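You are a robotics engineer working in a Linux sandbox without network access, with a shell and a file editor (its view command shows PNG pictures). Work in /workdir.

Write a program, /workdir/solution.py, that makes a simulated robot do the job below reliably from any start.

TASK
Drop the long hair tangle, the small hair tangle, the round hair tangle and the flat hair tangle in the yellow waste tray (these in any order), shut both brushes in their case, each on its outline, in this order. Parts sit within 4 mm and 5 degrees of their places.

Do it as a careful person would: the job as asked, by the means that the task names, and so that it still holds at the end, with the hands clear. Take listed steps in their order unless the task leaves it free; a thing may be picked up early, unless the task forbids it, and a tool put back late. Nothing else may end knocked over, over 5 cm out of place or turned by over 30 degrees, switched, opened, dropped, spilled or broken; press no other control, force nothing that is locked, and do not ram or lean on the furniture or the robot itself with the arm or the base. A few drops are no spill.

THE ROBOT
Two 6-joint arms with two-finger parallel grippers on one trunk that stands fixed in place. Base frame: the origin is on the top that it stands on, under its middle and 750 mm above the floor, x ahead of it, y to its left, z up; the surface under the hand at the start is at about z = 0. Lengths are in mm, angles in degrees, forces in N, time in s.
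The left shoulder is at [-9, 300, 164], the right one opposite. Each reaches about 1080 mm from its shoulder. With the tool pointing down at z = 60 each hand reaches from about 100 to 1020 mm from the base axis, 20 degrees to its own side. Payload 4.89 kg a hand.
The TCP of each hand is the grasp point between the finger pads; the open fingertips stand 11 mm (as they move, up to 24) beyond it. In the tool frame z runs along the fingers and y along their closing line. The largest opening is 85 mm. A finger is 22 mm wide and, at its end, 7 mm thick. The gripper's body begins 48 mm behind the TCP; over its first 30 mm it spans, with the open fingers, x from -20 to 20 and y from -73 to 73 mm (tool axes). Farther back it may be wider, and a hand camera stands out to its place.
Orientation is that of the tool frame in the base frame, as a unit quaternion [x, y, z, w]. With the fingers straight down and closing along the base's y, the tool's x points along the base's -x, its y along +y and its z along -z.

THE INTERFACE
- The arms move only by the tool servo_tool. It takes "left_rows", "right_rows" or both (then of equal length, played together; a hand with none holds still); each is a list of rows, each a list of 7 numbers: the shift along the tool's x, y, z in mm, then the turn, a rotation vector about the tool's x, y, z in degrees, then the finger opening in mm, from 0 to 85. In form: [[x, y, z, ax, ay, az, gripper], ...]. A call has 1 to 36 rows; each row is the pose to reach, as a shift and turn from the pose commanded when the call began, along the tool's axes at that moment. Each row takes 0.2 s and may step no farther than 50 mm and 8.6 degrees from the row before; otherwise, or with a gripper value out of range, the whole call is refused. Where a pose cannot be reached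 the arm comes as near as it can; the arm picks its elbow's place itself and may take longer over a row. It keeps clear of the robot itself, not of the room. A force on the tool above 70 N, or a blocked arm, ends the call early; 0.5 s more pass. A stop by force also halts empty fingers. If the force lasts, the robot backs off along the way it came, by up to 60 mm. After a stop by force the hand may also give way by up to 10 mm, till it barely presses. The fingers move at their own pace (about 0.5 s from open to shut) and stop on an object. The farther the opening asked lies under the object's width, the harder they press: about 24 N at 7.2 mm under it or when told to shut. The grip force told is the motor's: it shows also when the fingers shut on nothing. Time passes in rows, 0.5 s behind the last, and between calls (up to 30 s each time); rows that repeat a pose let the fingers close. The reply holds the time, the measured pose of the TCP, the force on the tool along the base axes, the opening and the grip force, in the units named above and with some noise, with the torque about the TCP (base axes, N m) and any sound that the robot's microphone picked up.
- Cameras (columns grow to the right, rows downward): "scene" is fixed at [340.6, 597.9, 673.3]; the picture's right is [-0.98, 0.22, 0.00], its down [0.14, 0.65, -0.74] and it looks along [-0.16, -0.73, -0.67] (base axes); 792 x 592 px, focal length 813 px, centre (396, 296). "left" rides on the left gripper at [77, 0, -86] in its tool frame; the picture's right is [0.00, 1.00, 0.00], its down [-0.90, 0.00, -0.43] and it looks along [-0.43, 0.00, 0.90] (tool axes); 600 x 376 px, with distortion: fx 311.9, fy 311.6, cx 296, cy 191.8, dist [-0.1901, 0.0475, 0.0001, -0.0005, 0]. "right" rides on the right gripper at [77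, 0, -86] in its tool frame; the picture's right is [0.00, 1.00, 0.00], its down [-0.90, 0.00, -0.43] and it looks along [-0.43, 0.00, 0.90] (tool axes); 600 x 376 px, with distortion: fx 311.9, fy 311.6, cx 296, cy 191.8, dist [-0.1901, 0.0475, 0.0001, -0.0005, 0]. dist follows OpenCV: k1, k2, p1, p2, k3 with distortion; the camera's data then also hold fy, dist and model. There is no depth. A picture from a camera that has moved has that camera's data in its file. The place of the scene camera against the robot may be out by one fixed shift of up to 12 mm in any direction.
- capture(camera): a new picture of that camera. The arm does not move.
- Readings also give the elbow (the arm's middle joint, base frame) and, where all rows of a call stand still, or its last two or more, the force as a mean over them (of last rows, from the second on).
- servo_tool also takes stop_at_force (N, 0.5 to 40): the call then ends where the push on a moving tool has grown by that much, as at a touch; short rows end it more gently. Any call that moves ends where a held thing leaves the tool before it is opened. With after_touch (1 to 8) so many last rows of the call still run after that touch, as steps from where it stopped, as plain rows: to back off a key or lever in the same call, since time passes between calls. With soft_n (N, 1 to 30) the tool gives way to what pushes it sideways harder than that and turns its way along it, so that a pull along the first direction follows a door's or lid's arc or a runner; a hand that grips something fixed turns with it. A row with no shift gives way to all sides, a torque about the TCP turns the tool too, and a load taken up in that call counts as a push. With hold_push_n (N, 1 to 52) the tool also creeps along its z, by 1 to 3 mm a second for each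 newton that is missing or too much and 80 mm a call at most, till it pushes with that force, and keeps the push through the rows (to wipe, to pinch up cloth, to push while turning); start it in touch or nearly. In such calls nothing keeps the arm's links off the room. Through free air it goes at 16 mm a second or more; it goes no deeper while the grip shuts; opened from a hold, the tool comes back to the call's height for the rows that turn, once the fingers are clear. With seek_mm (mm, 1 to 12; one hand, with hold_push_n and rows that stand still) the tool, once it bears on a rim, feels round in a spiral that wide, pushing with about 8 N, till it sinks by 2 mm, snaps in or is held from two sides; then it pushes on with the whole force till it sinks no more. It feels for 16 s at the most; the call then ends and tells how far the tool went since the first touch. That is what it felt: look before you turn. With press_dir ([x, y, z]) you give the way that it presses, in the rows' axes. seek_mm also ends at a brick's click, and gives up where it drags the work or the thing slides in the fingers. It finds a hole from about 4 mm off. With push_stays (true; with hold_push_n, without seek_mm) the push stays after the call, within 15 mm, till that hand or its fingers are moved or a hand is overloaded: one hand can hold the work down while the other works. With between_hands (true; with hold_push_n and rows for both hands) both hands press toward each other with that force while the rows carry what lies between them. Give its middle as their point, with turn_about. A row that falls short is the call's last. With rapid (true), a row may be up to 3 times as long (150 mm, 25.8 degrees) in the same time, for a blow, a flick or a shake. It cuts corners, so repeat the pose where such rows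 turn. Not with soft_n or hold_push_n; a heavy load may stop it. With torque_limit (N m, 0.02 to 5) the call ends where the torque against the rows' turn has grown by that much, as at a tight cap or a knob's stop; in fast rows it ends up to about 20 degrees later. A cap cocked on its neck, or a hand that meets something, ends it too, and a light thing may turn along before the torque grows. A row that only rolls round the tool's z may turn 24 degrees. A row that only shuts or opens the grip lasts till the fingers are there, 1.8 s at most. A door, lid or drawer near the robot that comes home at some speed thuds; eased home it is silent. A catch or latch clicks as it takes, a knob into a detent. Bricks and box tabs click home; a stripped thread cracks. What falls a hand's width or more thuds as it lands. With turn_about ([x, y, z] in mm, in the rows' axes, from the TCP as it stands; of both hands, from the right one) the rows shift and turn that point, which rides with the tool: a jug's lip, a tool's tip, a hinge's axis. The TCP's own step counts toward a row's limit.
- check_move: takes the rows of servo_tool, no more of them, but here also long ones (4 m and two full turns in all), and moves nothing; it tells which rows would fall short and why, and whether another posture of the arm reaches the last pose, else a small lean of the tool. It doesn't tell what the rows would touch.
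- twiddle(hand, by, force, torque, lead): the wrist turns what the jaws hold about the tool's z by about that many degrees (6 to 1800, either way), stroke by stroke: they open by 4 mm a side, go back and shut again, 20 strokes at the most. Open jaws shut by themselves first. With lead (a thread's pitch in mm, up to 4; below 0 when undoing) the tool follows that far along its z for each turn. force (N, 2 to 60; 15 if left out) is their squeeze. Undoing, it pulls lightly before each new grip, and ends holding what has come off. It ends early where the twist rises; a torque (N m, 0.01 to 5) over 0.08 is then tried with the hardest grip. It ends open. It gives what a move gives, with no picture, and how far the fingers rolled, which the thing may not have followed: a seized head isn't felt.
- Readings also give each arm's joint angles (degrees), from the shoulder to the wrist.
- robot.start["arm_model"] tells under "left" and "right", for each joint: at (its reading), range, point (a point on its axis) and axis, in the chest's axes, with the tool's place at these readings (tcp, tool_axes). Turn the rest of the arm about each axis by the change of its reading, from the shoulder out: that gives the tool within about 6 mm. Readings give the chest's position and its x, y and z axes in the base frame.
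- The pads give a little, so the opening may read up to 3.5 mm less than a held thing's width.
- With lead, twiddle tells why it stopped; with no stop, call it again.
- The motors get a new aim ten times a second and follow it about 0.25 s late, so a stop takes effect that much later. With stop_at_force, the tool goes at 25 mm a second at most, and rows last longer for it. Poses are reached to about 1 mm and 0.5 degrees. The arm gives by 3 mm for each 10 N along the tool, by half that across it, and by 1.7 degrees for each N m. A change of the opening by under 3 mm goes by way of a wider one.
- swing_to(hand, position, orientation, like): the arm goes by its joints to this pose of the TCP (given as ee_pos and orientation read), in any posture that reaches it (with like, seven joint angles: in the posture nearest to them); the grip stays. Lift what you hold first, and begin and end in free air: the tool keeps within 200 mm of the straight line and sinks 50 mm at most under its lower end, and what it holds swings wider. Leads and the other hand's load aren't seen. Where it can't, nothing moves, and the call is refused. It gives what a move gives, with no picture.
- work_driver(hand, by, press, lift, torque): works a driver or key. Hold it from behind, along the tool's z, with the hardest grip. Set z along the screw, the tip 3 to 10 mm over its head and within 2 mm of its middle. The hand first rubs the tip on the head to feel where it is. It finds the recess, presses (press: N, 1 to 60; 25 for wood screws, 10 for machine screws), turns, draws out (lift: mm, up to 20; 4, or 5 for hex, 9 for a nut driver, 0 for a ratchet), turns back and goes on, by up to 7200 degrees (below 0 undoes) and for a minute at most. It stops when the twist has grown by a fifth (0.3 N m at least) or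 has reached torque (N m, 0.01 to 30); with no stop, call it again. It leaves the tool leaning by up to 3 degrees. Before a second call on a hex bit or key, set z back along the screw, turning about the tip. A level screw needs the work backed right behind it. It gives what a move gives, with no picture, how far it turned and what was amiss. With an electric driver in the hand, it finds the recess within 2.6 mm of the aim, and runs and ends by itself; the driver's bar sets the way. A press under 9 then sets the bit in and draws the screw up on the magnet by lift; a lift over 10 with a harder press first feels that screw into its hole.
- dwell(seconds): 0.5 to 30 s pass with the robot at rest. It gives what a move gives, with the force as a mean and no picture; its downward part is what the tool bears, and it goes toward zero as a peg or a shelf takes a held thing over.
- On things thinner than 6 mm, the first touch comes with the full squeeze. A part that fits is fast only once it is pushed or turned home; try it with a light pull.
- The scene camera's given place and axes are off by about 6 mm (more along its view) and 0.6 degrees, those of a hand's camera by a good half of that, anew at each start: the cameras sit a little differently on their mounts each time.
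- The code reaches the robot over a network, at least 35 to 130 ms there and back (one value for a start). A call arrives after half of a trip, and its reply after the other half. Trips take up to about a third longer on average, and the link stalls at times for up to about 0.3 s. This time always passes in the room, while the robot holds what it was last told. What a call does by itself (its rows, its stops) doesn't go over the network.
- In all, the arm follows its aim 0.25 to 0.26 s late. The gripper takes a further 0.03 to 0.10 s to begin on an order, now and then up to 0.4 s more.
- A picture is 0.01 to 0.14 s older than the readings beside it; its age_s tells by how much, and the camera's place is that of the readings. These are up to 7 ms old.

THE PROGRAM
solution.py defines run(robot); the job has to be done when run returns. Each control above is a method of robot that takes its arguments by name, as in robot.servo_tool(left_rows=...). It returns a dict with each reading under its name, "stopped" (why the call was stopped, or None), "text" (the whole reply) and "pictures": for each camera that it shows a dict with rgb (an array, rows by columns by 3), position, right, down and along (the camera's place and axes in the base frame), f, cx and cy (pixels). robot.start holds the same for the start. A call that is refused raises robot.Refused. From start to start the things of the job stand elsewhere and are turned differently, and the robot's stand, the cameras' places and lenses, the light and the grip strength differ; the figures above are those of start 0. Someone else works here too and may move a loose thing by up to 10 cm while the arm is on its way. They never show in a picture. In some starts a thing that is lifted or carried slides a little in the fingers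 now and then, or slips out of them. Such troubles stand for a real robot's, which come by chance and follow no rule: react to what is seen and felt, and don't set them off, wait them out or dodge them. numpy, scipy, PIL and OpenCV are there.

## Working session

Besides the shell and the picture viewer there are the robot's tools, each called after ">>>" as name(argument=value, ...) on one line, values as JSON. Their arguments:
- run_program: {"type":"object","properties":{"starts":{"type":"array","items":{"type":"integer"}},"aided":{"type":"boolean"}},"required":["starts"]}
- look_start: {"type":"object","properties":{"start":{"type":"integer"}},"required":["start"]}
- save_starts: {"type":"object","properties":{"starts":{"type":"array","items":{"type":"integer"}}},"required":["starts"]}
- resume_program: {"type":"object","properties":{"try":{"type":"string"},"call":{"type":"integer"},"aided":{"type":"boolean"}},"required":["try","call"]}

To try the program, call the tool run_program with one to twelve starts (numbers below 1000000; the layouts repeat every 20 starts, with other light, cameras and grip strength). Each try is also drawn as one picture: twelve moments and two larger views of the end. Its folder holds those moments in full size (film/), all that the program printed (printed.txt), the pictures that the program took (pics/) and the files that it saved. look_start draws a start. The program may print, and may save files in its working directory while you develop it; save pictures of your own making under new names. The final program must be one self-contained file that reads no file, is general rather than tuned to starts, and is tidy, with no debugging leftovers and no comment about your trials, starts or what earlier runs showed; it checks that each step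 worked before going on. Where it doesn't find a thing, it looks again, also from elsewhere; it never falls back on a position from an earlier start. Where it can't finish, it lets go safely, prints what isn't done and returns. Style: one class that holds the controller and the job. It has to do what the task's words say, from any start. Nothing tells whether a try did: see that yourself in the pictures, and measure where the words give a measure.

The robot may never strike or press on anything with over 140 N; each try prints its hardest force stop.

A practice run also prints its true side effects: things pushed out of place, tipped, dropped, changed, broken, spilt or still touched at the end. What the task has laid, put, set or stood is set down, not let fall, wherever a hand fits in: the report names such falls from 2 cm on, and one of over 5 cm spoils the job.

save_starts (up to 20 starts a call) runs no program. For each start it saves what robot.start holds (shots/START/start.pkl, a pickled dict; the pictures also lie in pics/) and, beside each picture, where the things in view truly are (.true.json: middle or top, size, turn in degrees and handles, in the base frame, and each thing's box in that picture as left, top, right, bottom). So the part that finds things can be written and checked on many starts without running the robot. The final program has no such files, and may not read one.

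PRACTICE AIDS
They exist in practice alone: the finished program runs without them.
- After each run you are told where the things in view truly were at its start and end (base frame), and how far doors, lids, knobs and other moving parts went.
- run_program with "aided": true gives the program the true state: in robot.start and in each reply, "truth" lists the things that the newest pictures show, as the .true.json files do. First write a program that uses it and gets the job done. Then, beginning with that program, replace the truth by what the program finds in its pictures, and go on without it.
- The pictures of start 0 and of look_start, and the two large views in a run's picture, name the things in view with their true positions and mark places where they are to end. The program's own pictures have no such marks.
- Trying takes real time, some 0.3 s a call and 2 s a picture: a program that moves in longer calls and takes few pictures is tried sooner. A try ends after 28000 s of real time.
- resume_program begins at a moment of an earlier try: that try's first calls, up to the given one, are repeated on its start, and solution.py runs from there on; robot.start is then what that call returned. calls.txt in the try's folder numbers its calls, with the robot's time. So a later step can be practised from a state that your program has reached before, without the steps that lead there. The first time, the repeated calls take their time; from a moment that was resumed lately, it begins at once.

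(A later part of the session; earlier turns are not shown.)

```bash
cd /workdir && ls && wc -l src/*.py && cat src/00_head.py src/10_kin.py src/20_move.py
```

```text
chk.py
chk2.py
col.py
crop.py
dbg.py
dry.py
ds.py
ed.py
exp.py
feas.py
geo.py
inj.sh
inj_lib.py
inj_now.py
jumps.py
lg.sh
lib0.py
log.txt
low.sh
meta.pkl
mkaid.sh
mkdev.sh
mkexp.sh
mkfinal.sh
mont.py
off.py
pics
runs
shots
solution.py
solution_aided.py
src
src_aided
src_v2
start0
t.py
t1.py
t10.py
t11.py
t12.py
t2.py
t3.py
t4.py
t5.py
t6.py
t7.py
t8.py
t9.py
tfp.py
tneg.py
tr.py
v
vb.py
   54 src/00_head.py
  150 src/10_kin.py
  165 src/20_move.py
  159 src/30_view.py
  213 src/40_see.py
  105 src/50_look.py
  484 src/60_job.py
    4 src/90_tail.py
   46 src/dev_tail.py
 1380 total
"""Pluck the hair tangles off two brushes into the waste tray, then shut the brushes in their case."""
import itertools

import cv2
import numpy as np
from scipy import ndimage
from scipy.optimize import least_squares
from scipy.spatial.transform import Rotation

HANDS = ("left", "right")
UP = np.array([0.0, 0.0, 1.0])

# The arm (mm): side offset of the wrist, upper arm, forearm, wrist link, wrist centre to TCP.
OFFSET, UPPER, FORE, WRIST, TOOL = 134.0, 425.0, 392.0, 100.0, 242.0
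# Balls (x, y, z, radius) around the robot's mast: its foot, the plate on that, and the leaning pole.
MAST = np.array([(0, 0, 15, 50), (0, 0, 60, 40)] + [(x, 0, 92, 30) for x in (-95, -55, -15, 25)]
                + [(x, y, 92, 11) for x in (42, 57) for y in (-19, -6, 6, 19)]
                + [(-10 - 0.207 * h, 0, 94 + h, 22) for h in range(20, 900, 30)], float)
# From the counter's front edge to the wall (mm).
COUNTER_DEPTH = 400.0

# A brush (mm, along it from its middle, head ahead): where it is gripped, and its heights.
BRUSHES = ("mint", "pink")
NECK, HANDLE_TOP, BRISTLE_TOP = -13.0, 13.5, 28.7
GRIP_WIDTH = {NECK: 19.0, -82.0: 35.0, 62.0: 42.0}
HANDLE = np.array([(-111.5, 4), (-110, 8.5), (-106.5, 12.7), (-102, 15.3), (-95, 17), (-82, 17.7), (-70, 16.9), (-55, 14.9), (-30.5, 10.6)])
HEAD = np.array([(0, 9.4), (8, 12), (16, 15.7), (22, 17.3), (90, 17.5)])
BAND, HOLE = (-30.5, 0.0), -96.7
OUTLINE = np.array([(-112, 0.5), (-111, 3.6), (-108, 7.1), (-102, 10.9), (-94, 13.9), (-84, 16.1), (-75, 17.2), (-66, 17.5), (-57, 17.2),
                    (-48, 16.1), (-38, 13.9), (-30, 10.9), (-25, 8.6), (10.5, 8.6), (11.3, 13), (13.4, 16.1), (16.5, 18.2), (20.5, 19),
                    (102, 19), (106, 18.2), (109.1, 16.1), (111.2, 13), (112, 9)])
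# A tangle trails strands that stay caught in the bristles until it has been drawn this far.
TANGLES, DRAW = 4, 150.0

# The case (mm, from its middle toward the latch side): outlines, hinge, and the tab on the lid.
OUTLINE_SIDE = {"mint": -35.0, "pink": 35.0}
CASE_FLOOR, HINGE, HINGE_Z, LID_TOP = 4.0, -81.0, 24.0, 43.3
TAB_REACH, TAB_RISE, TAB_WIDTH = 167.5, 4.0, 44.0
LID_OPEN, LID_UPRIGHT, LID_AJAR = 176.0, 82.0, 6.0

# Tints (log red/green, log blue/green, log brightness against the counter): their middle and their spread.
TINTS = {"mint": ((-0.075, -0.01, -0.3), (0.04, 0.07, 0.9)), "pink": ((0.17, -0.04, -0.3), (0.08, 0.08, 0.9)),
         "mint outline": ((-0.25, -0.06, -0.3), (0.11, 0.12, 0.9)), "pink outline": ((0.36, 0.03, -0.3), (0.13, 0.1, 0.9)),
         "navy": ((-0.1, 0.2, -1.2), (0.1, 0.12, 1.2)), "yellow": ((0.22, -0.75, -0.6), (0.2, 0.35, 1.3)),
         "dark": ((0.1, -0.1, -1.4), (0.6, 0.6, 1.0))}


class Trouble(Exception):
    """A step that did not work out."""


class BrushJob:
    """Controller for the two arms, and the job that they do."""

    def __init__(self, robot):
        self.robot = robot
        self.now = dict(robot.start)
        chest = np.array(robot.start["chest position"], float)
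        model = robot.start["arm_model"]
        self.base = {h: chest + model[h]["point"][0] for h in HANDS}
        self.limits = {h: np.radians(np.delete(np.array(model[h]["range"], float), 2, axis=0)) for h in HANDS}
        self.aim = {h: self.pose(h) for h in HANDS}
        self.doubt = {h: 0.5 for h in HANDS}
        self.opening = {h: min(85.0, self.now[h + "_grip_width"]) for h in HANDS}
        self.load = {h: None for h in HANDS}
        # Poses (x, y, yaw, z, tilt) of the loose things, the case's tilt being its lid's; and those of brushes in the case.
        self.things, self.seats = {}, {}
        self.wall, self.busy = 590.0, 250.0
        self.carried, self.picked_at = None, None
        self.pinching = self.clicked = self.shut = False
        self.binned = self.setbacks = 0
        self.plucked_at = []
        self.rest = {"left": (np.array([400.0, 300, 420]), self.attitude(0)), "right": (np.array([250.0, -760, 330]), self.attitude(45))}
        self.mount, self.mount_error, self.white = {}, {hand: np.zeros(6) for hand in HANDS}, {}
        for hand in HANDS:
            picture, (p, R) = robot.start["pictures"][hand], self.pose(hand)
            axes = np.array([picture["right"], picture["down"], picture["along"]], float) @ R
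            self.mount[hand] = (picture["position"] - p) @ R, axes, self.lens(picture), np.array(picture["rgb"].shape[1::-1])
        self.rng = np.random.default_rng(0)

    # ------------------------------------------------------------------ geometry

    @staticmethod
    def heading(angle):
        """Level unit vector at this angle (degrees) from the base's x."""
        a = np.radians(angle)
        return np.stack([np.cos(a), np.sin(a), np.zeros_like(a)], -1)

    @staticmethod
    def wrap(angle):
        return (angle + 180.0) % 360.0 - 180.0

    @classmethod
    def attitude(cls, yaw, lean=0.0, toward=0.0):
        """Tool axes: fingers down, camera opposite to the heading yaw, then leant to point toward a heading."""
        yaw, lean, toward = np.broadcast_arrays(*(np.asarray(v, float) for v in (yaw, lean, toward)))
        down = np.stack([-cls.heading(yaw), cls.heading(yaw + 90), -UP * np.ones(yaw.shape + (1,))], -1)
        turn = cls.heading(toward - 90) * np.radians(lean)[..., None]
        return Rotation.from_rotvec(turn.reshape(-1, 3)).as_matrix().reshape(down.shape) @ down

    @staticmethod
    def tip(opening):
        """How far the fingertips stand beyond the TCP at this opening."""
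        return np.interp(opening, [0, 12, 30, 40, 50, 60, 70, 85], [23.8, 24.1, 23.5, 22.5, 20.9, 18.8, 16.2, 11.0])

    def joints(self, hand, p, R):
        """Joint angles (radians) for tool poses in the working posture, and how far (degrees) they are from a limit."""
        side = 1.0 if hand == "right" else -1.0
        t = R[..., 2]
        w = p - TOOL * t - self.base[hand]
        rho = np.hypot(w[..., 0], w[..., 1])
        psi = np.arctan2(w[..., 1], w[..., 0]) - side * np.arcsin(np.minimum(OFFSET / rho, 1))
        e, n = self.heading(np.degrees(psi)), self.heading(np.degrees(psi) + 90)
        q5 = np.arccos(np.clip(side * (t * n).sum(-1), -1, 1))
        beta = np.arctan2(-(t * e).sum(-1), -t[..., 2])
        link = e * np.cos(beta)[..., None] - UP * np.sin(beta)[..., None]
        r, z = (w * e).sum(-1) - WRIST * np.cos(beta), w[..., 2] + WRIST * np.sin(beta)
        q3 = np.arccos(np.clip((r * r + z * z - UPPER ** 2 - FORE ** 2) / (2 * UPPER * FORE), -1, 1))
        q1 = np.arctan2(r, z) - np.arctan2(FORE * np.sin(q3), UPPER + FORE * np.cos(q3))
        q6 = np.arctan2(side * (np.cross(-link, R[..., 0]) * t).sum(-1), -(link * R[..., 0]).sum(-1))
        q = np.stack([side * psi, q1, q3, q1 + q3 - beta, q5, q6], -1)
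        low, high = self.limits[hand].T + np.radians([[0, 0, 14, 0, 188, 0], [0, 0, 0, 0, -8, 0]])
        slack = np.degrees(np.minimum(q - low, high - q).min(-1))
        return q, np.minimum(slack, (rho - OFFSET - 25) / 3)

    def linkage(self, hand, q):
        """Elbow, wrist joint, wrist centre, side axis, wrist link and tool pose for joint angles."""
        side = 1.0 if hand == "right" else -1.0
        psi = np.degrees(side * q[..., 0])
        e, n = self.heading(psi), side * self.heading(psi + 90)
        q1, q3, q4, q5, q6 = (q[..., k, None] for k in range(1, 6))
        beta = q1 + q3 - q4
        elbow = self.base[hand] + UPPER * (e * np.sin(q1) + UP * np.cos(q1))
        wrist = elbow + FORE * (e * np.sin(q1 + q3) + UP * np.cos(q1 + q3))
        link = e * np.cos(beta) - UP * np.sin(beta)
        t = n * np.cos(q5) - (UP * np.cos(beta) + e * np.sin(beta)) * np.sin(q5)
        x = -link * np.cos(q6) - side * np.cross(t, link) * np.sin(q6)
        centre = wrist + OFFSET * n + WRIST * link
        return elbow, wrist, centre, n, link, centre + TOOL * t, np.stack([x, np.cross(t, x), t], -1)

    def hand_balls(self, opening):
        """Balls (x, y, z, radius in the tool frame) around the gripper and its camera; the last six are the fingers."""
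        half, tip = opening / 2, self.tip(opening)
        balls = [(0, 0, -150, 41), (0, 0, -118, 41), (80, 0, -98, 23), (50, 0, -114, 13), (-46, 0, -88, 22),
                 (-46, 0, -112, 22), (0, 18, -76, 27), (0, -18, -76, 27)]
        for s in (1, -1):
            balls += [(0, s * (42 + 0.2 * half), -60 - 0.5 * half, 20), (0, s * (24 + 0.8 * half), tip - 62, 20),
                      (0, s * (half + 14), tip - 46, 18)]
        for s in (1, -1):
            balls += [(0, s * (half + 4), tip - 24, 13), (5, s * (half + 3), tip - 7, 7), (-5, s * (half + 3), tip - 7, 7)]
        return np.array(balls, float)

    def body(self, hand, q, opening=None, berth=1.0):
        """Centres and radii of balls around the whole arm, from the foot to the fingers and what they carry.

        With berth, the links' balls take in the distance that the robot keeps from itself.
        """
        elbow, wrist, centre, n, link, p, R = self.linkage(hand, q)
        foot = self.base[hand] + 0 * n
        bars = [(foot - 135 * UP, foot + 10 * UP, 3, 68, 26), (foot + 70 * n, foot + 158 * n, 3, 62, 26),
                (foot + 138 * n + (elbow - foot) / 8, elbow + 138 * n, 8, 51, 26), (elbow + 15 * n, elbow + 150 * n, 4, 60, 12),
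                (elbow + 7 * n + (wrist - elbow) / 9, wrist + 7 * n, 9, 42, 12), (wrist - 15 * n, wrist + 95 * n, 4, 43, 4),
                (centre - 118 * link, centre - 40 * link, 3, 43, 4), (centre - 20 * R[..., 2], centre + 58 * R[..., 2], 3, 43, 0)]
        balls = self.hand_balls(self.opening[hand] if opening is None else opening)
        if self.load[hand] is not None:
            balls = np.vstack([balls, self.load[hand]])
        centres = [a + (b - a) * k for a, b, count, *_ in bars for k in np.linspace(0, 1, count)]
        centres = np.concatenate([np.stack(centres, -2), p[..., None, :] + balls[:, :3] @ np.swapaxes(R, -1, -2)], -2)
        return centres, np.concatenate([[r + berth * more for _, _, count, r, more in bars for _ in range(count)], balls[:, 3]])

    @staticmethod
    def gap(a, ra, b, rb):
        """Least distance between two sets of balls."""
        d2 = (a * a).sum(-1)[..., :, None] + (b * b).sum(-1)[..., None, :] - 2 * a @ np.swapaxes(b, -1, -2)
        return (np.sqrt(np.maximum(d2, 0)) - ra[:, None] - rb).min((-1, -2))

    def box_gap(self, points, box):
        """Distance of points from an upright box (x, y, yaw, half length, half width, height) on the counter."""
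        x, y, yaw, length, width, height = box
        d = points - [x, y, 0]
        out = np.stack([abs(d @ self.heading(yaw)) - length, abs(d @ self.heading(yaw + 90)) - width, d[..., 2] - height], -1)
        return np.linalg.norm(np.maximum(out, 0), axis=-1) + np.minimum(out.max(-1), 0)

    def clearance(self, hand, q, opening=None, touch=(), other=True):
        """Room (mm) left around an arm at these joint angles; its fingers and load may meet the things in touch."""
        c, r = self.body(hand, q, opening)
        upper, forearm, wrist, tool, fingers = 6, 18, 27, 37, 51
        gaps = [self.gap(c[..., wrist:, :], r[wrist:], c[..., :upper + 6, :], r[:upper + 6]) - 5,
                self.gap(c[..., tool:, :], r[tool:], c[..., forearm:wrist + 1, :], r[forearm:wrist + 1]) + 20,
                self.gap(c[..., forearm:, :], r[forearm:], MAST[:, :3], MAST[:, 3]),
                (self.wall - c[..., 0] - r).min(-1)]
        if other:
            mate = HANDS[hand == "left"]
            gaps.append(self.gap(c, r, *(self.body(mate, self.angles(mate)) if other is True else other)))
        for name, box in self.obstacles():
            part = slice(forearm, fingers if name in touch else None)
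            gaps.append((self.box_gap(c[..., part, :], box) - r[part]).min(-1))
        return np.min(gaps, axis=0)

    def room(self, hand, p, R, **how):
        """Clearance at tool poses; negative where they are out of reach."""
        q, slack = self.joints(hand, np.asarray(p, float), R)
        return np.minimum(self.clearance(hand, q, **how), 4 * slack - 4)

    # ------------------------------------------------------------------ moving

    def pose(self, hand):
        return np.array(self.now[hand + "_ee_pos"], float), Rotation.from_quat(self.now[hand + "_orientation"]).as_matrix()

    def angles(self, hand):
        return self.joints(hand, *self.aim[hand])[0]

    def width(self, hand):
        return self.now[hand + "_grip_width"]

    def call(self, control, **arguments):
        try:
            reply = getattr(self.robot, control)(**arguments)
        except self.robot.Refused as refusal:
            raise Trouble(f"{control} was refused: {refusal}") from refusal
        self.now.update(reply)
        self.clicked = self.clicked or "click" in str(reply.get("heard"))
        return reply

    def play(self, hand, poses, openings=None, **options):
        """Run one hand through poses, a row each. Returns why it was stopped, or None."""
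        poses = list(poses)
        openings = [self.opening[hand]] * len(poses) if openings is None else list(openings)
        while poses:
            p0, R0 = self.aim[hand]
            rows = []
            for (p, R), opening in zip(poses[:36], openings):
                turn = Rotation.from_matrix(R0.T @ R).as_rotvec(degrees=True)
                if rows and np.linalg.norm(turn) > 120:
                    break
                rows.append([float(v) for v in (*(R0.T @ (p - p0)), *turn, np.clip(opening, 0, 85))])
            reply = self.call("servo_tool", **{hand + "_rows": rows}, **options)
            self.opening[hand] = rows[-1][6]
            goal, (p, R) = poses[len(rows) - 1], self.pose(hand)
            miss = np.linalg.norm(goal[0] - p)
            if reply["stopped"] or "hold_push_n" in options or miss > 8:
                self.aim[hand], self.doubt[hand] = (p, R), 1.0
                return reply["stopped"] or (None if "hold_push_n" in options else "fell short")
            # The commanded pose is not told, so after a stop it is learnt again from moves in free air.
            free = np.linalg.norm(self.now[hand + "_wrist_force"]) < 2.5 and np.abs(rows[-1][:6]).max() > 1
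            gain = self.doubt[hand] / (self.doubt[hand] + 1) if free else 0.0
            self.doubt[hand] *= 1 - gain
            self.aim[hand] = self.between(goal, (p, R), gain)
            poses, openings = poses[len(rows):], openings[len(rows):]
        return None

    @staticmethod
    def between(a, b, k):
        turn = Rotation.from_matrix(a[1].T @ b[1]).as_rotvec()
        return a[0] + (b[0] - a[0]) * k, a[1] @ Rotation.from_rotvec(turn * k).as_matrix()

    def line(self, a, b, step, turn=6.0):
        angle = np.degrees(Rotation.from_matrix(a[1].T @ b[1]).magnitude())
        count = int(max(1, np.ceil(np.linalg.norm(b[0] - a[0]) / step), np.ceil(angle / turn)))
        return [self.between(a, b, k / count) for k in range(1, count + 1)]

    def move(self, hand, p, R=None, step=15.0, opening=None, **options):
        """Go in a straight line, step mm a row."""
        goal = np.asarray(p, float), self.aim[hand][1] if R is None else R
        poses = self.line(self.aim[hand], goal, step) + [goal]
        return self.play(hand, poses, None if opening is None else [opening] * len(poses), **options)

    def rise(self, hand, by, step=12.0):
        return self.move(hand, self.aim[hand][0] + by * UP, step=step)

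    def grip(self, hand, opening):
        """Open or shut the fingers in place, and return the width that they stop at."""
        self.play(hand, [self.aim[hand]] * 2, [opening] * 2)
        return self.width(hand)

    def leg(self, hand, qa, qb, straight):
        """Joint angles along the way between two postures, with the tool going straight or as the joints take it."""
        k = np.linspace(0, 1, int(np.degrees(np.abs(qb - qa).max()) / 1.5) + 8)[:, None]
        q = qa + (qb - qa) * k
        p, R = self.linkage(hand, q)[5:]
        return self.joints(hand, p[0] + (p[-1] - p[0]) * k, R)[0] if straight else q

    def grow_trees(self, hand, ends, clear):
        """Postures that link two ends by clear legs, found by growing a random tree from each; or None."""
        trees = [[(q, None)] for q in ends]

        def extend(tree, target):
            near = int(np.argmin([np.linalg.norm((q - target) * [3, 3, 2, 1, 1, 0.6]) for q, _ in tree]))
            way = self.leg(hand, tree[near][0], target, False)
            count = int(np.append(clear(way), False).argmin())
            if count > 2:
                tree.append((way[-1 if count == len(way) else count * 3 // 4], near))
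            return count > 2, count == len(way)

        def branch(tree):
            nodes = [tree[-1]]
            while nodes[-1][1] is not None:
                nodes.append(tree[nodes[-1][1]])
            return [q for q, _ in nodes]

        for n in range(1200):
            own, other = trees[n % 2], trees[1 - n % 2]
            spread = np.array([0.3, 0.2, 0.25, 0.4, 0.4, 0.6]) * (1 + n / 800)
            target = ends[0] + (ends[1] - ends[0]) * self.rng.uniform(0, 1, 6) + self.rng.normal(0, spread)
            if extend(own, target)[0] and extend(other, own[-1][0])[1]:
                return branch(trees[0])[::-1] + branch(trees[1])[1:]
        return None

    def route(self, hand, p, R, opening, margin=22.0):
        """Legs of a clear way to a pose: direct, over the top, or round what is in between."""
        ends = np.array([self.angles(hand), self.joints(hand, p, R)[0]])
        end_places, end_axes = self.linkage(hand, ends)[5:]
        end_room = self.room(hand, end_places, end_axes, opening=opening)

        def clear(q):
            at, axes = self.linkage(hand, q)[5:]
            need = np.minimum(margin, (end_room - 3 + 0.08 * np.linalg.norm(at[:, None] - end_places, axis=-1)).min(1))
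            smooth = np.abs(np.diff(q, axis=0, prepend=q[:1])).max(1) < 0.25
            same = np.abs(self.joints(hand, at, axes)[0] - q).max(1) < 0.01
            return smooth & same & (self.room(hand, at, axes, opening=opening) >= need)

        def link(postures):
            """Legs through these postures, leaving out those that a short cut saves."""
            for k, straight in itertools.product(range(len(postures) - 1, 0, -1), (True, False)):
                way = self.leg(hand, postures[0], postures[k], straight)
                if clear(way).all():
                    rest = link(postures[k:]) if k < len(postures) - 1 else []
                    return None if rest is None else [way] + rest
            return None

        for by in (25, 60, 110, 170):
            raised = np.column_stack([end_places[:, :2], np.full(2, end_places[:, 2].max() + by)])
            legs = link([ends[0], *self.joints(hand, raised, end_axes)[0], ends[1]])
            if legs:
                return legs
        postures = self.grow_trees(hand, ends, clear) if end_room.min() > -10 else None
        legs = postures and link(postures)
        if not legs:
            raise Trouble(f"no clear way for the {hand} hand")
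        return legs

    def travel(self, hand, p, R, opening=None, step=36.0, make_way=True, keep_off=30.0):
        """Go to a pose through free air by a clear way; the other arm makes way if need be."""
        p = np.asarray(p, float)
        opening = self.opening[hand] if opening is None else opening
        widest, mate = max(opening, self.opening[hand]), HANDS[hand == "left"]
        if make_way and self.gap(*self.body(hand, self.joints(hand, p, R)[0]), *self.body(mate, self.angles(mate))) < keep_off:
            self.park(mate, False)
        try:
            legs = self.route(hand, p, R, widest)
        except Trouble:
            if not make_way:
                raise
            self.park(mate, False)
            legs = self.route(hand, p, R, widest)
        poses = []
        for q in legs:
            at, axes = self.linkage(hand, q)[5:]
            turns = np.degrees(Rotation.from_matrix(np.swapaxes(axes[:-1], 1, 2) @ axes[1:]).magnitude())
            cost = np.max([np.linalg.norm(np.diff(at, axis=0), axis=1) / step, turns / (step / 5.2),
                           np.degrees(np.abs(np.diff(q, axis=0)).max(1)) / 9], axis=0)
            cost = np.concatenate([[0], np.cumsum(cost + 1e-6)])
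            marks = np.concatenate([[0.4], np.arange(1.2, cost[-1] - 0.5, 1.0), [cost[-1] - 0.3, cost[-1]]])
            q = np.stack([np.interp(np.sort(marks), cost, column) for column in q.T], -1)
            poses += zip(*self.linkage(hand, q)[5:])
        stopped = self.play(hand, poses + [(p, R)], [opening] * (len(poses) + 1))
        if stopped:
            raise Trouble(f"the {hand} hand was stopped on its way: {stopped}")
```

```bash
cd /workdir && cat src/30_view.py src/40_see.py
```

```text
    # ------------------------------------------------------------------ what stands where

    def place(self, spot, along=0.0, across=0.0, z=0.0):
        """Point given in the frame of a thing at spot (x, y, yaw)."""
        along, across, z = (np.asarray(v, float)[..., None] for v in (along, across, z))
        return np.array([spot[0], spot[1], 0.0]) + along * self.heading(spot[2]) + across * self.heading(spot[2] + 90) + z * UP

    def relative(self, pose, spot):
        """A pose (x, y, yaw, z, tilt) in the frame of a thing at spot."""
        off = self.place(pose) - self.place(spot)
        return np.array([off @ self.heading(spot[2]), off @ self.heading(spot[2] + 90), self.wrap(pose[2] - spot[2]), *pose[3:]])

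    def outline_pose(self, colour):
        case = self.things["case"]
        return np.array([*self.place(case, OUTLINE_SIDE[colour])[:2], case[2] + 90, CASE_FLOOR, 0.0])

    def bare(self, colour):
        """Whether a brush's outline is free to be seen."""
        if colour in self.seats or colour == self.carried:
            return False
        return np.linalg.norm((self.things[colour] - self.outline_pose(colour))[:2]) > 25

    @property
    def lid(self):
        return self.things["case"][4] if "case" in self.things else LID_OPEN

    def obstacles(self):
        """Named boxes that the arms keep off."""
        boxes = [("counter", (0, 0, 0, 3000, 3000, -8))]
        for name, spot in self.things.items():
            if name == "tray":
                parts = [(0, 0, 60, 80, 35)]
            elif name == "case":
                a = np.radians(self.lid)
                lid = HINGE + 84 * np.cos(a) - 10 * np.sin(a), 0, 86 * abs(np.cos(a)) + 14 * np.sin(a), 118
                parts = [(0, 0, 80, 118, 24), (*lid, 24 + 170 * np.sin(a) + 20 * max(np.cos(a), 0))]
                parts += [(OUTLINE_SIDE[colour], 66, 18, 46, 34) for colour in self.seats]
            else:
                parts = [] if name == self.carried else [(62, 0, 50, 24, spot[3] + 36), (-50, 0, 62, 18, spot[3] + 14)]
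            boxes += [(name, (*self.place(spot, along, across)[:2], spot[2], *size)) for along, across, *size in parts]
        # The toiletries stand to the left of the case, the taller ones farther off.
        return boxes + [("toiletries", (450, self.busy + start + 500, 0, 300, 500, height))
                        for start, height in ((20, 20), (170, 130), (320, 300))]

    def park(self, hand, make_way=True):
        p, R = self.rest[hand]
        if np.linalg.norm(self.aim[hand][0] - p) > 10:
            self.travel(hand, p, R, make_way=make_way)

    def parked(self, hand):
        """Balls around the other arm as it stands when parked."""
        mate = HANDS[hand == "left"]
        return self.body(mate, self.joints(mate, *self.rest[mate])[0], 85)

    # ------------------------------------------------------------------ cameras

    def snap(self, hand):
        """Take a picture with a hand's camera."""
        picture, balls = self.call("capture", camera=hand)["pictures"][hand], [MAST]
        for arm in HANDS:
            c, r = self.body(arm, self.joints(arm, *self.pose(arm))[0], self.width(arm), berth=0)
            balls.append(np.delete(np.column_stack([c, r])[:57], [39, 40] if arm == hand else [], axis=0))
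        axes = np.array([picture["right"], picture["down"], picture["along"]], float)
        return self.develop(dict(camera=hand, rgb=np.asarray(picture["rgb"])[..., :3], at=np.array(picture["position"], float),
                                 axes=axes, lens=self.lens(picture), balls=np.vstack(balls)))

    def develop(self, view):
        """Add the tint of each pixel to a view, with NaN where the robot is in the way.

        A tint is log red/green, log blue/green and log brightness, against the counter's white.
        """
        rgb = cv2.GaussianBlur(view["rgb"].astype(np.float32), (0, 0), 0.8)
        (rows, columns), (fx, fy, cx, cy, *bend), (at, axes) = rgb.shape[:2], view["lens"], self.eye(view)
        grid = np.stack(np.meshgrid(np.arange(1.5, columns, 4), np.arange(1.5, rows, 4)), -1)
        rays = cv2.undistortPoints(grid.reshape(-1, 1, 2), np.array([[fx, 0, cx], [0, fy, cy], [0, 0, 1]]), np.array(bend))
        rays = np.column_stack([rays[:, 0], np.ones(len(rays))]) @ axes
        ends = at + rays * (at[2] - 20) / np.maximum(-rays[:, 2:], 0.05)
        blocked = self.hidden(at, ends, view["balls"][:, :3], view["balls"][:, 3] + 1).reshape(grid.shape[:2])
        blocked = cv2.resize(blocked.astype(np.float32), (columns, rows)) > 0.3
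        if view["camera"] not in self.white:
            free = rgb[~blocked]
            self.white[view["camera"]] = np.median(free[free.sum(1) >= np.percentile(free.sum(1), 65)], axis=0)
        logs = np.log(rgb / self.white[view["camera"]] + 0.03)
        tint = np.dstack([logs[..., 0] - logs[..., 1], logs[..., 2] - logs[..., 1], logs.mean(2)])
        return dict(view, tint=np.where(blocked[..., None], np.nan, tint))

    @staticmethod
    def lens(picture):
        return np.array([picture["f"], picture.get("fy", picture["f"]), picture["cx"], picture["cy"],
                         *np.asarray(picture.get("dist", np.zeros(5)), float)[:5]])

    def eye(self, view, error=None):
        """Place and axes of a view's camera, with the error of its mount taken out."""
        error = self.mount_error[view["camera"]] if error is None else error
        return view["at"] + error[:3] @ view["axes"], Rotation.from_rotvec(error[3:], degrees=True).as_matrix().T @ view["axes"]

    @staticmethod
    def pixels(lens, c):
        """Pixels of points given in the camera's frame; far outside the picture for those that it cannot see."""
        fx, fy, cx, cy, k1, k2, p1, p2, k3 = lens
        depth = np.maximum(c[..., 2], 1e-3)
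        x, y = c[..., 0] / depth, c[..., 1] / depth
        r = np.minimum(x * x + y * y, 4.0)
        bend = 1 + r * (k1 + r * (k2 + r * k3))
        uv = np.stack([fx * (x * bend + 2 * p1 * x * y + p2 * (r + 2 * x * x)) + cx,
                       fy * (y * bend + p1 * (r + 2 * y * y) + 2 * p2 * x * y) + cy], -1)
        return np.where((r < 4.0)[..., None], uv, -1000.0)

    def project(self, view, points, error=None):
        at, axes = self.eye(view, error)
        return self.pixels(view["lens"], (points - at) @ axes.T)

    def sample(self, view, points):
        """Tints that a view shows at these points."""
        where = self.project(view, points).reshape(-1, 2).T[::-1]
        return np.stack([ndimage.map_coordinates(view["tint"][..., k], where, order=1, cval=np.nan) for k in range(3)],
                        -1).reshape(points.shape)

    @staticmethod
    def hidden(eye, points, centres, radii):
        """Whether balls stand between an eye and each point."""
        rays, to = points - eye[..., None, :], centres - eye[..., None, :]
        length = np.linalg.norm(rays, axis=-1)[..., None]
        along = np.minimum(rays @ np.swapaxes(to, -1, -2) / length, length)
        off = (to * to).sum(-1)[..., None, :] - 2 * along * (rays @ np.swapaxes(to, -1, -2) / length) + along ** 2
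        return ((off < radii ** 2) & (along > 0)).any(-1)

    def vantage(self, hand, points, height, yaws, shun=(), slant=(0, 0)):
        """Tool pose from which a hand's camera sees points best, about this high and at this slant (x, y) above them."""
        opening = self.viewing_grip(hand)
        choices = itertools.product(yaws, ((25, 0), (8, 0), (40, 0), (35, 50), (35, -50)), (-0.3, 0, 0.3), (-0.3, 0, 0.3))
        yaw, lean, swing, dx, dy = np.array([(a, *b, c, d) for a, b, c, d in choices], float).T
        R = self.attitude(yaw, lean, yaw + 180 + swing)
        eye = points.mean(0) + height * np.column_stack([dx, dy, np.ones_like(dx)])
        mount, axes, lens, size = self.mount[hand]
        p = eye - R @ mount
        fits = self.room(hand, p, R, opening=opening, other=self.parked(hand)) > 24
        for used in shun:
            fits &= np.linalg.norm(p - used, axis=1) > 50
        if not fits.any():
            raise Trouble(f"the {hand} hand finds no place to look from")
        p, R, eye, aside = p[fits], R[fits], eye[fits], np.hypot(dx - slant[0], dy - slant[1])[fits]
        q = self.joints(hand, p, R)[0]
        c, r = self.body(hand, q, opening, berth=0)
        keep = np.delete(np.arange(57), [39, 40])
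        uv = self.pixels(lens, (points - eye[:, None]) @ R @ axes.T)
        seen = ((uv > 12) & (uv < size - 12)).all(-1) & ~self.hidden(eye, points, c[:, keep], r[keep] + 3)
        score = 10 * seen.mean(1) - 2 * aside - 0.25 * np.abs(q - self.angles(hand)).max(1) - np.abs(uv - size / 2).mean((1, 2)) / 400
        return p[score.argmax()], R[score.argmax()]

    def viewing_grip(self, hand):
        """The fingers open out of the camera's way, unless they pinch hair."""
        return 0.0 if hand == "right" and self.pinching else 85.0

    def look(self, hand, points, height, yaws, **wishes):
        """Take a hand's camera to where it sees these points, and return the view."""
        self.travel(hand, *self.vantage(hand, points, height, yaws, **wishes), self.viewing_grip(hand))
        return self.snap(hand)

    # ------------------------------------------------------------------ fitting shapes to pictures

    @staticmethod
    def rim(corners, low, high, contrast, centre=(0.0, 0.0), step=2.5):
        """Edges of an upright wall along a line of corners that has the thing on its left.

        A row holds a point, the outward normals of the two faces that meet there, and the change of tint to expect inward.
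        """
        corners = np.array(corners, float) + centre
        run = np.concatenate([[0], np.cumsum(np.linalg.norm(np.diff(corners, axis=0), axis=1))])
        marks = np.linspace(0, run[-1], int(np.ceil(run[-1] / step)) + 1)
        ends = np.column_stack([np.interp(marks, run, column) for column in corners.T])
        (x, y), (dx, dy) = (ends[1:] + ends[:-1]).T / 2, np.diff(ends, axis=0).T
        length, zero = np.hypot(dx, dy), np.zeros_like(x)
        return np.vstack([np.column_stack([x, y, zero + z, dy / length, -dx / length, zero, zero, zero, zero + cap,
                                           np.tile(contrast, (len(x), 1))]) for z, cap in ((low, -1), (high, 1))])

    @staticmethod
    def mirrored(half):
        """Closed line of corners from the half widths of a shape along its axis."""
        half = np.array(half, float)
        return np.vstack([half * [1, -1], half[::-1], half[:1] * [1, -1]])

    @classmethod
    def rounded(cls, length, width, radius):
        """Closed line of corners round a rectangle of these half sizes with round corners."""
        a = np.radians(np.linspace(0, 90, 6))
        end = np.column_stack([length - radius + radius * np.sin(a), width - radius + radius * np.cos(a)])
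        return cls.mirrored(np.vstack([end[::-1] * [-1, 1], end]))

    @staticmethod
    def turned(edges, turn, about=(0, 0, 0), shift=(0, 0, 0)):
        """Edges turned by a rotation vector (degrees) about a point, then shifted."""
        R = Rotation.from_rotvec(turn, degrees=True).as_matrix().T
        return np.hstack([(edges[:, :3] - about) @ R + about + shift, edges[:, 3:6] @ R, edges[:, 6:9] @ R, edges[:, 9:]])

    def shape(self, name, pose):
        """Edges of a thing in its own frame: those that stay, and those that tilt (a whole brush, or the case's lid)."""
        none = np.zeros((0, 12))
        if name == "tray":
            return self.rim(self.rounded(59.5, 79.7, 15), 7, 32.5, (0, -1.5, 0), step=4), none
        if name in BRUSHES:
            # A brush stands out from the counter by its colour, from the dark top before it and from the case by its brightness.
            colour, bright = np.array({"mint": ((-14, 0, 0), (2.5, 0, 1)), "pink": ((6, 0, 0), (-2, 0, 1))}[name])
            contrast, head = (bright, HEAD[:3]) if pose[3] > 2 else (colour, HEAD)
            sides = np.vstack([self.rim(side, 5.5, 8.5, contrast)
                               for side in (np.vstack([HANDLE[::-1], HANDLE * [1, -1]]), head * [1, -1], head[::-1])])
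            if pose[3] <= 2:
                sides[self.place(pose, sides[:, 0], sides[:, 1])[:, 0] < self.wall - COUNTER_DEPTH, 9:] = 0.3 * colour + (0, 0, 0.9)
            return none, np.vstack([sides, self.rim([(BAND[0], -8), (BAND[0], 8)], 13, 13, colour, step=1),
                                    self.rim([(BAND[1], 7), (BAND[1], -7)], 13, 13, colour, step=1),
                                    self.rim(self.rounded(4.8, 4.8, 4.8), 13, 13, (0, 0, -1.5), (HOLE, 0), step=1.5)])
        outline = np.vstack([self.rim(self.mirrored(OUTLINE), CASE_FLOOR, CASE_FLOOR, (0, 0, 1.3)),
                             self.rim(self.rounded(4, 4, 4), CASE_FLOOR, CASE_FLOOR, (0, 0, -1.3), (HOLE, 0), step=1.5)])
        inside = [self.turned(outline, (0, 0, 90), shift=(OUTLINE_SIDE[colour], 0, 0)) for colour in BRUSHES if self.bare(colour)]
        if name == "outlines":
            return np.vstack(inside), none
        inside += [self.posed(colour, self.shape(colour, seat), seat) for colour, seat in self.seats.items() if pose[4] > 70]
        base, lid = (self.rim(self.rounded(78.7, 117.4, 10.5), *heights, (-2.5, 2.5, -0.3), step=4) for heights in ((1, 22), (25.5, 42.5)))
        lid = lid[np.abs(lid[:, 1]) > TAB_WIDTH / 2 + 4]
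        if pose[4] < LID_AJAR:
            return base[base[:, 8] < 0], lid[lid[:, 8] > 0]
        return none if name == "lid" else np.vstack([base[base[:, 0] > -70]] + inside), lid[lid[:, 0] > -70]

    def posed(self, name, shape, pose):
        """Edges of a shape at a pose: x, y, yaw, z and tilt."""
        about = (NECK, 0, 7) if name in BRUSHES else (HINGE, 0, HINGE_Z)
        edges = np.vstack([shape[0], self.turned(shape[1], (0, -pose[4], 0), about)])
        return self.turned(edges, (0, 0, pose[2]), shift=(pose[0], pose[1], pose[3]))

    def trace(self, view, edges, reach, focus=0.4):
        """Look for edges within reach (mm) of where a view should show them; focus favours the nearer ones.

        Returns which edges are in sight, and for those how clear and how far off they are, and in which plane through the camera.
        """
        at, axes = self.eye(view)
        back = at - edges[:, :3]
        sides = (edges[:, 3:6] * back).sum(1) > 0, (edges[:, 6:9] * back).sum(1) > 0
        index = np.flatnonzero(sides[0] != sides[1])
        edges, back = edges[index], back[index]
        tangent = np.cross(edges[:, 3:6], edges[:, 6:9])
        out = np.cross(tangent, back)
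        out *= (np.sign((out * (edges[:, 3:6] + edges[:, 6:9])).sum(1)) / np.linalg.norm(out, axis=1))[:, None]
        steps, pixel = np.linspace(-reach, reach, 41), np.linalg.norm(back, axis=1)[:, None] / view["lens"][0]
        inner, outer = (self.sample(view, edges[:, None, :3] + (steps + k * pixel)[..., None] * out[:, None]) for k in (-1.6, 1.6))
        rise = ((inner - outer) * edges[:, None, 9:]).sum(-1)
        best = np.nan_to_num(rise * np.exp(-focus * (steps / reach) ** 2), nan=-9).argmax(1)
        planes = np.cross(steps[best, None] * out - back, tangent) @ axes.T
        planes /= np.linalg.norm(planes, axis=1)[:, None]
        seen = ~np.isnan(rise[:, 15:26]).any(1)
        return index[seen], rise[np.arange(len(best)), best][seen], steps[best][seen], planes[seen]

    def fit(self, name, views, pose, give, reaches=(8, 4, 3, 2.5), calibrate=False):
        """Move a pose by about give at most (along, across, yaw, z, tilt), till the thing's edges lie on those in the views.

        Returns the pose and its agreement with the views.
        With calibrate, the error of the camera's mount is fitted too.
        """
        shape, camera = self.shape(name, pose), views[0]["camera"]
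        first = np.concatenate([pose, self.mount_error[camera]])
        give = np.concatenate([give, np.array([2, 2, 4, 0.3, 0.3, 0.3]) * calibrate])
        free, amounts = np.flatnonzero(give), np.zeros(np.count_nonzero(give))

        def state(amounts):
            values = first.copy()
            values[free] += give[free] * amounts
            values[:2] = self.place(first, *(values - first)[:2])[:2]
            return values

        def misfit(amounts):
            values = state(amounts)
            points, parts = self.posed(name, shape, values[:5])[:, :3], []
            for view, (index, clear, _, planes) in zip(views, traces):
                at, axes = self.eye(view, values[5:] if calibrate else None)
                off = (((points[index] - at) @ axes.T) * planes).sum(1) / (0.5 + 0.25 * reach)
                parts.append(np.clip(2 * clear - 0.4, 0, 1) * np.sign(off) * np.sqrt(np.log1p(off * off)))
            return np.concatenate(parts + [amounts])

        for reach in reaches:
            traces = [self.trace(view, self.posed(name, shape, state(amounts)[:5]), reach) for view in views]
            amounts = least_squares(misfit, amounts, method="lm").x
            self.mount_error[camera] = state(amounts)[5:]
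        return state(amounts)[:5], *self.agreement(name, views, state(amounts)[:5])

    def agreement(self, name, views, pose, slack=1.8):
        """How many edges of a thing at a pose are in sight, and the share of them found in the direction where it is least."""
        shape, weights, found = self.shape(name, pose), [], []
        for view in views:
            index, clear, off, _ = self.trace(view, self.posed(name, shape, pose), 2 * slack, 1.5)
            weights.append(np.vstack(shape)[index, 3:5] ** 2)
            found.append((clear > 0.3) & (np.abs(off) < slack))
        weights = np.vstack(weights)
        return len(weights), ((np.concatenate(found) @ weights + 2) / (weights.sum(0) + 4)).min()

    def top_view(self, views, spot, length, width, z, cell):
        """Tints on a level grid of these half sizes round a spot, as the mean of the views; and the grid's points."""
        points = self.place(spot, *np.meshgrid(np.arange(-length, length + 0.1, cell), np.arange(-width, width + 0.1, cell)), z)
        tints = np.array([self.sample(view, points) for view in views])
        count = (~np.isnan(tints)).sum(0)
        return np.where(count > 0, np.nansum(tints, 0) / np.maximum(count, 1), np.nan).astype(np.float32), points

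    def patches(self, name):
        """Rough look of a thing from above: tint, weight, middle and half sizes of patches, each painted over the earlier ones."""
        if name == "tray":
            return [("yellow", -1, 0, 0, 85, 105), ("yellow", 0, 0, 0, 68, 88), ("yellow", 1, 0, 0, 56, 76)]
        if name in BRUSHES:
            return [(name, -0.6, -68, 0, 68, 38), (name, 0, -58, 0, 60, 23), (name, 1, -70, 0, 36, 13), (name, -1.5, -15, 0, 10, 9),
                    (name, 1, 12, 0, 9, 10), ("dark", 0.3, 66, 0, 38, 14)]
        patches = [("navy", 0.1, -164, 0, 72, 110)] if self.lid > 150 else []
        for colour, side in OUTLINE_SIDE.items():
            tint = colour if colour in self.seats else colour + " outline"
            patches += [(tint, -0.4, side, 0, 36, 135), (tint, 0, side, 0, 23, 118), (tint, 1, side, -66, 12, 34), (tint, 1, side, 60, 14, 46)]
        return patches

    def search(self, name, views, region, least):
        """The likeliest spots for a thing in a region (x, y, half length, half width), by its colours."""
        tint, points = self.top_view(views, (*region[:2], 0), *region[2:], {"tray": 22, "case": 6}.get(name, 14), 4)
        patches, half = self.patches(name), 260 if name == "case" else 140
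        kinds = sorted({patch[0] for patch in patches})
        likeness = [np.nan_to_num(1 / (1 + (((tint - TINTS[kind][0]) / TINTS[kind][1]) ** 2).sum(-1) ** 2)) for kind in kinds]
        x, y = np.meshgrid(*[np.arange(-half, half + 1, 4)] * 2)
        yaws, scores = np.arange(-180, 0 if name == "tray" else 180, 4), []
        for cos, sin, _ in self.heading(yaws):
            kernels = np.zeros((len(kinds), *x.shape))
            for kind, weight, along, across, length, width in patches:
                kernels[kinds.index(kind)][(abs(x * cos + y * sin - along) <= length) & (abs(y * cos - x * sin - across) <= width)] = weight
            kernels /= kernels[kernels > 0].sum()
            scores.append(sum(cv2.filter2D(like, -1, kernel, borderType=cv2.BORDER_CONSTANT) for like, kernel in zip(likeness, kernels)))
        scores = np.array(scores, np.float32)
        peaks = np.argwhere((scores == ndimage.maximum_filter(scores, 9, mode="wrap")) & (scores > max(least, 0.7 * scores.max())))
        peaks = sorted(map(tuple, peaks), key=lambda peak: -scores[peak])[:4]
        return [(*points[row, column, :2], yaws[k]) for k, row, column in peaks]

    def counter_edge(self, views):
        """How far ahead the dark top that the robot stands on meets the light counter."""
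        tint, points = self.top_view(views, (250, -300, 0), 200, 500, 0, 4)
        light = np.nan_to_num(np.clip(tint[..., 2], -0.7, -0.3), nan=-0.5).mean(0)
        return points[0, np.convolve(np.diff(light), np.bartlett(15), "same").argmax(), 0]

    @staticmethod
    def blobs(mask, points, least):
        """Middles of the parts of a mask that have at least so many cells."""
        labels, count = ndimage.label(mask)
        return [points[labels == k].mean(0) for k in range(1, count + 1) if (labels == k).sum() >= least]

    def hair_on(self, colour, view):
        """Where along a brush the tangles sit, from its neck to its tip."""
        spot = self.things[colour]
        tint, points = self.top_view([view], (*self.place(spot, 64)[:2], spot[2]), 56, 20, spot[3] + 31, 1)
        if np.isnan(tint[8:-8, 14:-20]).mean() > 0.02:
            raise Trouble(f"the head of the {colour} brush is hidden")
        brown = cv2.GaussianBlur(np.nan_to_num(-tint[..., 1]), (0, 0), 2.5)
        hair = brown > np.maximum(0.135, 0.6 * ndimage.maximum_filter(brown, 31))
        alongs = np.sort([(point - self.place(spot)) @ self.heading(spot[2]) for point in self.blobs(hair, points, 25)])
        return [group.mean() for group in np.split(alongs, np.flatnonzero(np.diff(alongs) > 16) + 1) if len(group)]

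    def loose_hair(self, view, near, reach):
        """Tangles that lie outside the tray within reach of a point: they are brown, and much darker than what is around them."""
        tint, points = self.top_view([view], (*near[:2], 0), reach + 40, reach + 40, 5, 1)
        red, blue, light = cv2.split(cv2.GaussianBlur(np.nan_to_num(tint), (0, 0), 2))
        dark = cv2.morphologyEx(light, cv2.MORPH_BLACKHAT, np.ones((61, 61), np.uint8))
        hair = (red > 0.1) & (blue < -0.09) & (blue > -2.2 * red) & (dark > 0.7) & (points[..., 0] < self.wall - 10)
        for z in (0, 15, 30):
            hair &= self.box_gap(points + (view["at"] - points) * z / view["at"][2], (*self.things["tray"][:3], 61, 81, 45)) > 0
        return [point for point in self.blobs(hair, points, 20) if np.abs(point - near)[:2].max() < reach]

    def hair_in_tray(self, view):
        """Area (square mm) that hair covers round the next bare point of the tray's floor."""
        tint = self.top_view([view], (*self.drop_point()[:2], self.things["tray"][2]), 36, 40, 8, 1)[0]
        red, dark = (cv2.morphologyEx(cv2.GaussianBlur(np.nan_to_num(part), (0, 0), 1), cv2.MORPH_TOPHAT, np.ones((35, 35), np.uint8))
                     for part in (tint[..., 0], -tint[..., 2]))
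        return ((red > 0.05) & (dark > 0.35))[16:-16, 18:-18].sum()
```

```bash
cd /workdir && cat src/50_look.py
```

```text
    # ------------------------------------------------------------------ looking

    def survey(self):
        """Find all things roughly, from high above; where one is missing, look again from other places."""
        views, missing = [], [name for name in ("case", "tray", *BRUSHES) if name not in self.seats]
        if self.lid < 70:
            missing.remove("case")
        for stations, yaws in (((("left", 60), ("right", -620), ("right", -300)), (0,)),
                               ((("left", 250), ("left", -120), ("right", -780), ("right", -460), ("right", -150)), (-50, 50))):
            for hand, y in stations:
                self.park(HANDS[hand == "left"], hand == "right")
                points = np.array([(x, y + dy, 0.0) for x in (120, 300, 480, 560) for dy in (-300, -100, 100, 300)])
                views.append(self.look(hand, points, 480, yaws))
            self.wall = self.counter_edge(views) + COUNTER_DEPTH
            for name in list(missing):
                spots = self.search(name, views, (330, -280, 330, 720), 0.45)
                if spots:
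                    missing.remove(name)
                    guess, known = self.guess(name, spots[0]), self.things.get(name)
                    if known is None or np.abs(guess - known)[:3].max() > 12:
                        self.things[name] = guess
            if not missing:
                break
        else:
            raise Trouble("could not find: " + ", ".join(missing))
        # The toiletries begin beyond the case and its open lid.
        self.busy = self.place(self.things["case"], [80, 80, -250, -250], [118, -118, 118, -118])[:, 1].max()
        return views

    def guess(self, name, spot):
        """Pose of a thing at a spot, with its yaw as near as may be to the one it had."""
        x, y, yaw = spot
        if name in self.things:
            turn = 180 if name == "tray" else 360
            yaw -= turn * np.round((yaw - self.things[name][2]) / turn)
        inside = name in BRUSHES and "case" in self.things and self.box_gap(self.place(spot), (*self.things["case"][:3], 60, 30, 1)) < 0
        return np.array([x, y, yaw, CASE_FLOOR * inside, self.lid * (name == "case")], float)

    def calibrate(self, hand):
        """Measure how a hand's camera sits on its mount, from the outlines in the case seen from three sides."""
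        case = self.things["case"]
        points = self.place(case, *np.array(list(itertools.product((-50, 0, 50), (-100, 20, 60, 105)))).T, CASE_FLOOR)
        views = [self.look(hand, points, height, yaws, slant=slant) for yaws, height, slant in
                 (((-80, -60), 200, (0, 0.3)), ((0,), 260, (-0.3, 0)), ((80, 60), 200, (0.3, -0.3)))]
        pose, count, share = self.fit("outlines", views, case, (10, 10, 5, 0, 0), (16, 10, 6, 3, 2, 1.5, 1.5), calibrate=True)
        if count < 600 or share < 0.8:
            self.mount_error[hand] = np.zeros(6)
            raise Trouble(f"the outlines do not match the pictures of the {hand} camera")
        self.things["case"] = pose
        self.park(hand)

    def trials(self, name, view):
        """Poses at which a thing may be in a view, and their give: first where it was, then wherever its colours are."""
        known = self.things[name]
        yield known, (6, 6, 4, 0, 4 * (name == "case" and LID_AJAR < known[4] < LID_OPEN))
        for spot in self.search(name, [view], (*known[:2], 300, 300), 0.15) + [known[:3]]:
            guess = self.guess(name, spot)
            yield guess, (8, 8, 5, 0, 0)
            if name in BRUSHES and self.space_around(name, guess)[0].min() < 0:
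                yield guess + (0, 0, 0, 8, 0), (8, 8, 5, 10, 8)
            elif name == "case" and len(self.seats) == len(BRUSHES):
                poses = [np.append(guess[:4], angle) for angle in np.arange(0, LID_OPEN + 1, 4)]
                yield max(poses, key=lambda pose: self.agreement("lid", [view], pose, 6)[1]), (8, 8, 5, 0, 5)

    def locate(self, name, view):
        """Find a thing in a view, near where it was. Returns whether it was found."""
        best = (0.0, None)
        for guess, give in self.trials(name, view):
            pose, count, share = self.fit(name, [view], guess, give, (12, 8, 4, 3, 2.5))
            share *= min(count / 80, 1) * (0.85 if give[3] else 1)
            best = max(best, (share, pose), key=lambda fit: fit[0])
            if share > 0.68:
                break
        if best[0] > 0.5:
            self.things[name] = best[1]
        return best[0] > 0.5

    def inspect(self, name, hand="right"):
        """Look at a thing from close above it; once more if it has moved, and from elsewhere if it is not found."""
        shun = []
        for _ in range(4):
            spot = self.things[name]
            if name in BRUSHES:
                points, height = self.place(spot, np.linspace(-114, 122, 12), 0, spot[3] + np.linspace(10, 34, 12)), 205
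            else:
                points = self.place(spot, *np.array(list(itertools.product((-65, 0, 65), (-100, -50, 0, 50, 100)))).T, 15)
                height = 330 if name == "case" and len(self.seats) == len(BRUSHES) else 240
            view = self.look(hand, points, height + 70 * len(shun), spot[2] + np.array([0, 90, 180, -90]), shun=shun)
            if not self.locate(name, view):
                shun.append(self.aim[hand][0])
            elif np.abs(self.things[name] - spot)[:3].max() < 20:
                return view
            if len(shun) == 2:
                break
        raise Trouble(f"lost sight of the {name}")

    def unmoved(self, name, view):
        """Whether a view shows a thing (or the case's lid) where it is taken to be, or too little of it to tell."""
        count, share = self.agreement(name, [view], self.things["case" if name == "lid" else name], 4.5)
        return count < 30 or share > 0.42

    def confirm(self, name, view):
        if not self.unmoved(name, view):
            raise Trouble(f"the {name} is not where it was")
```

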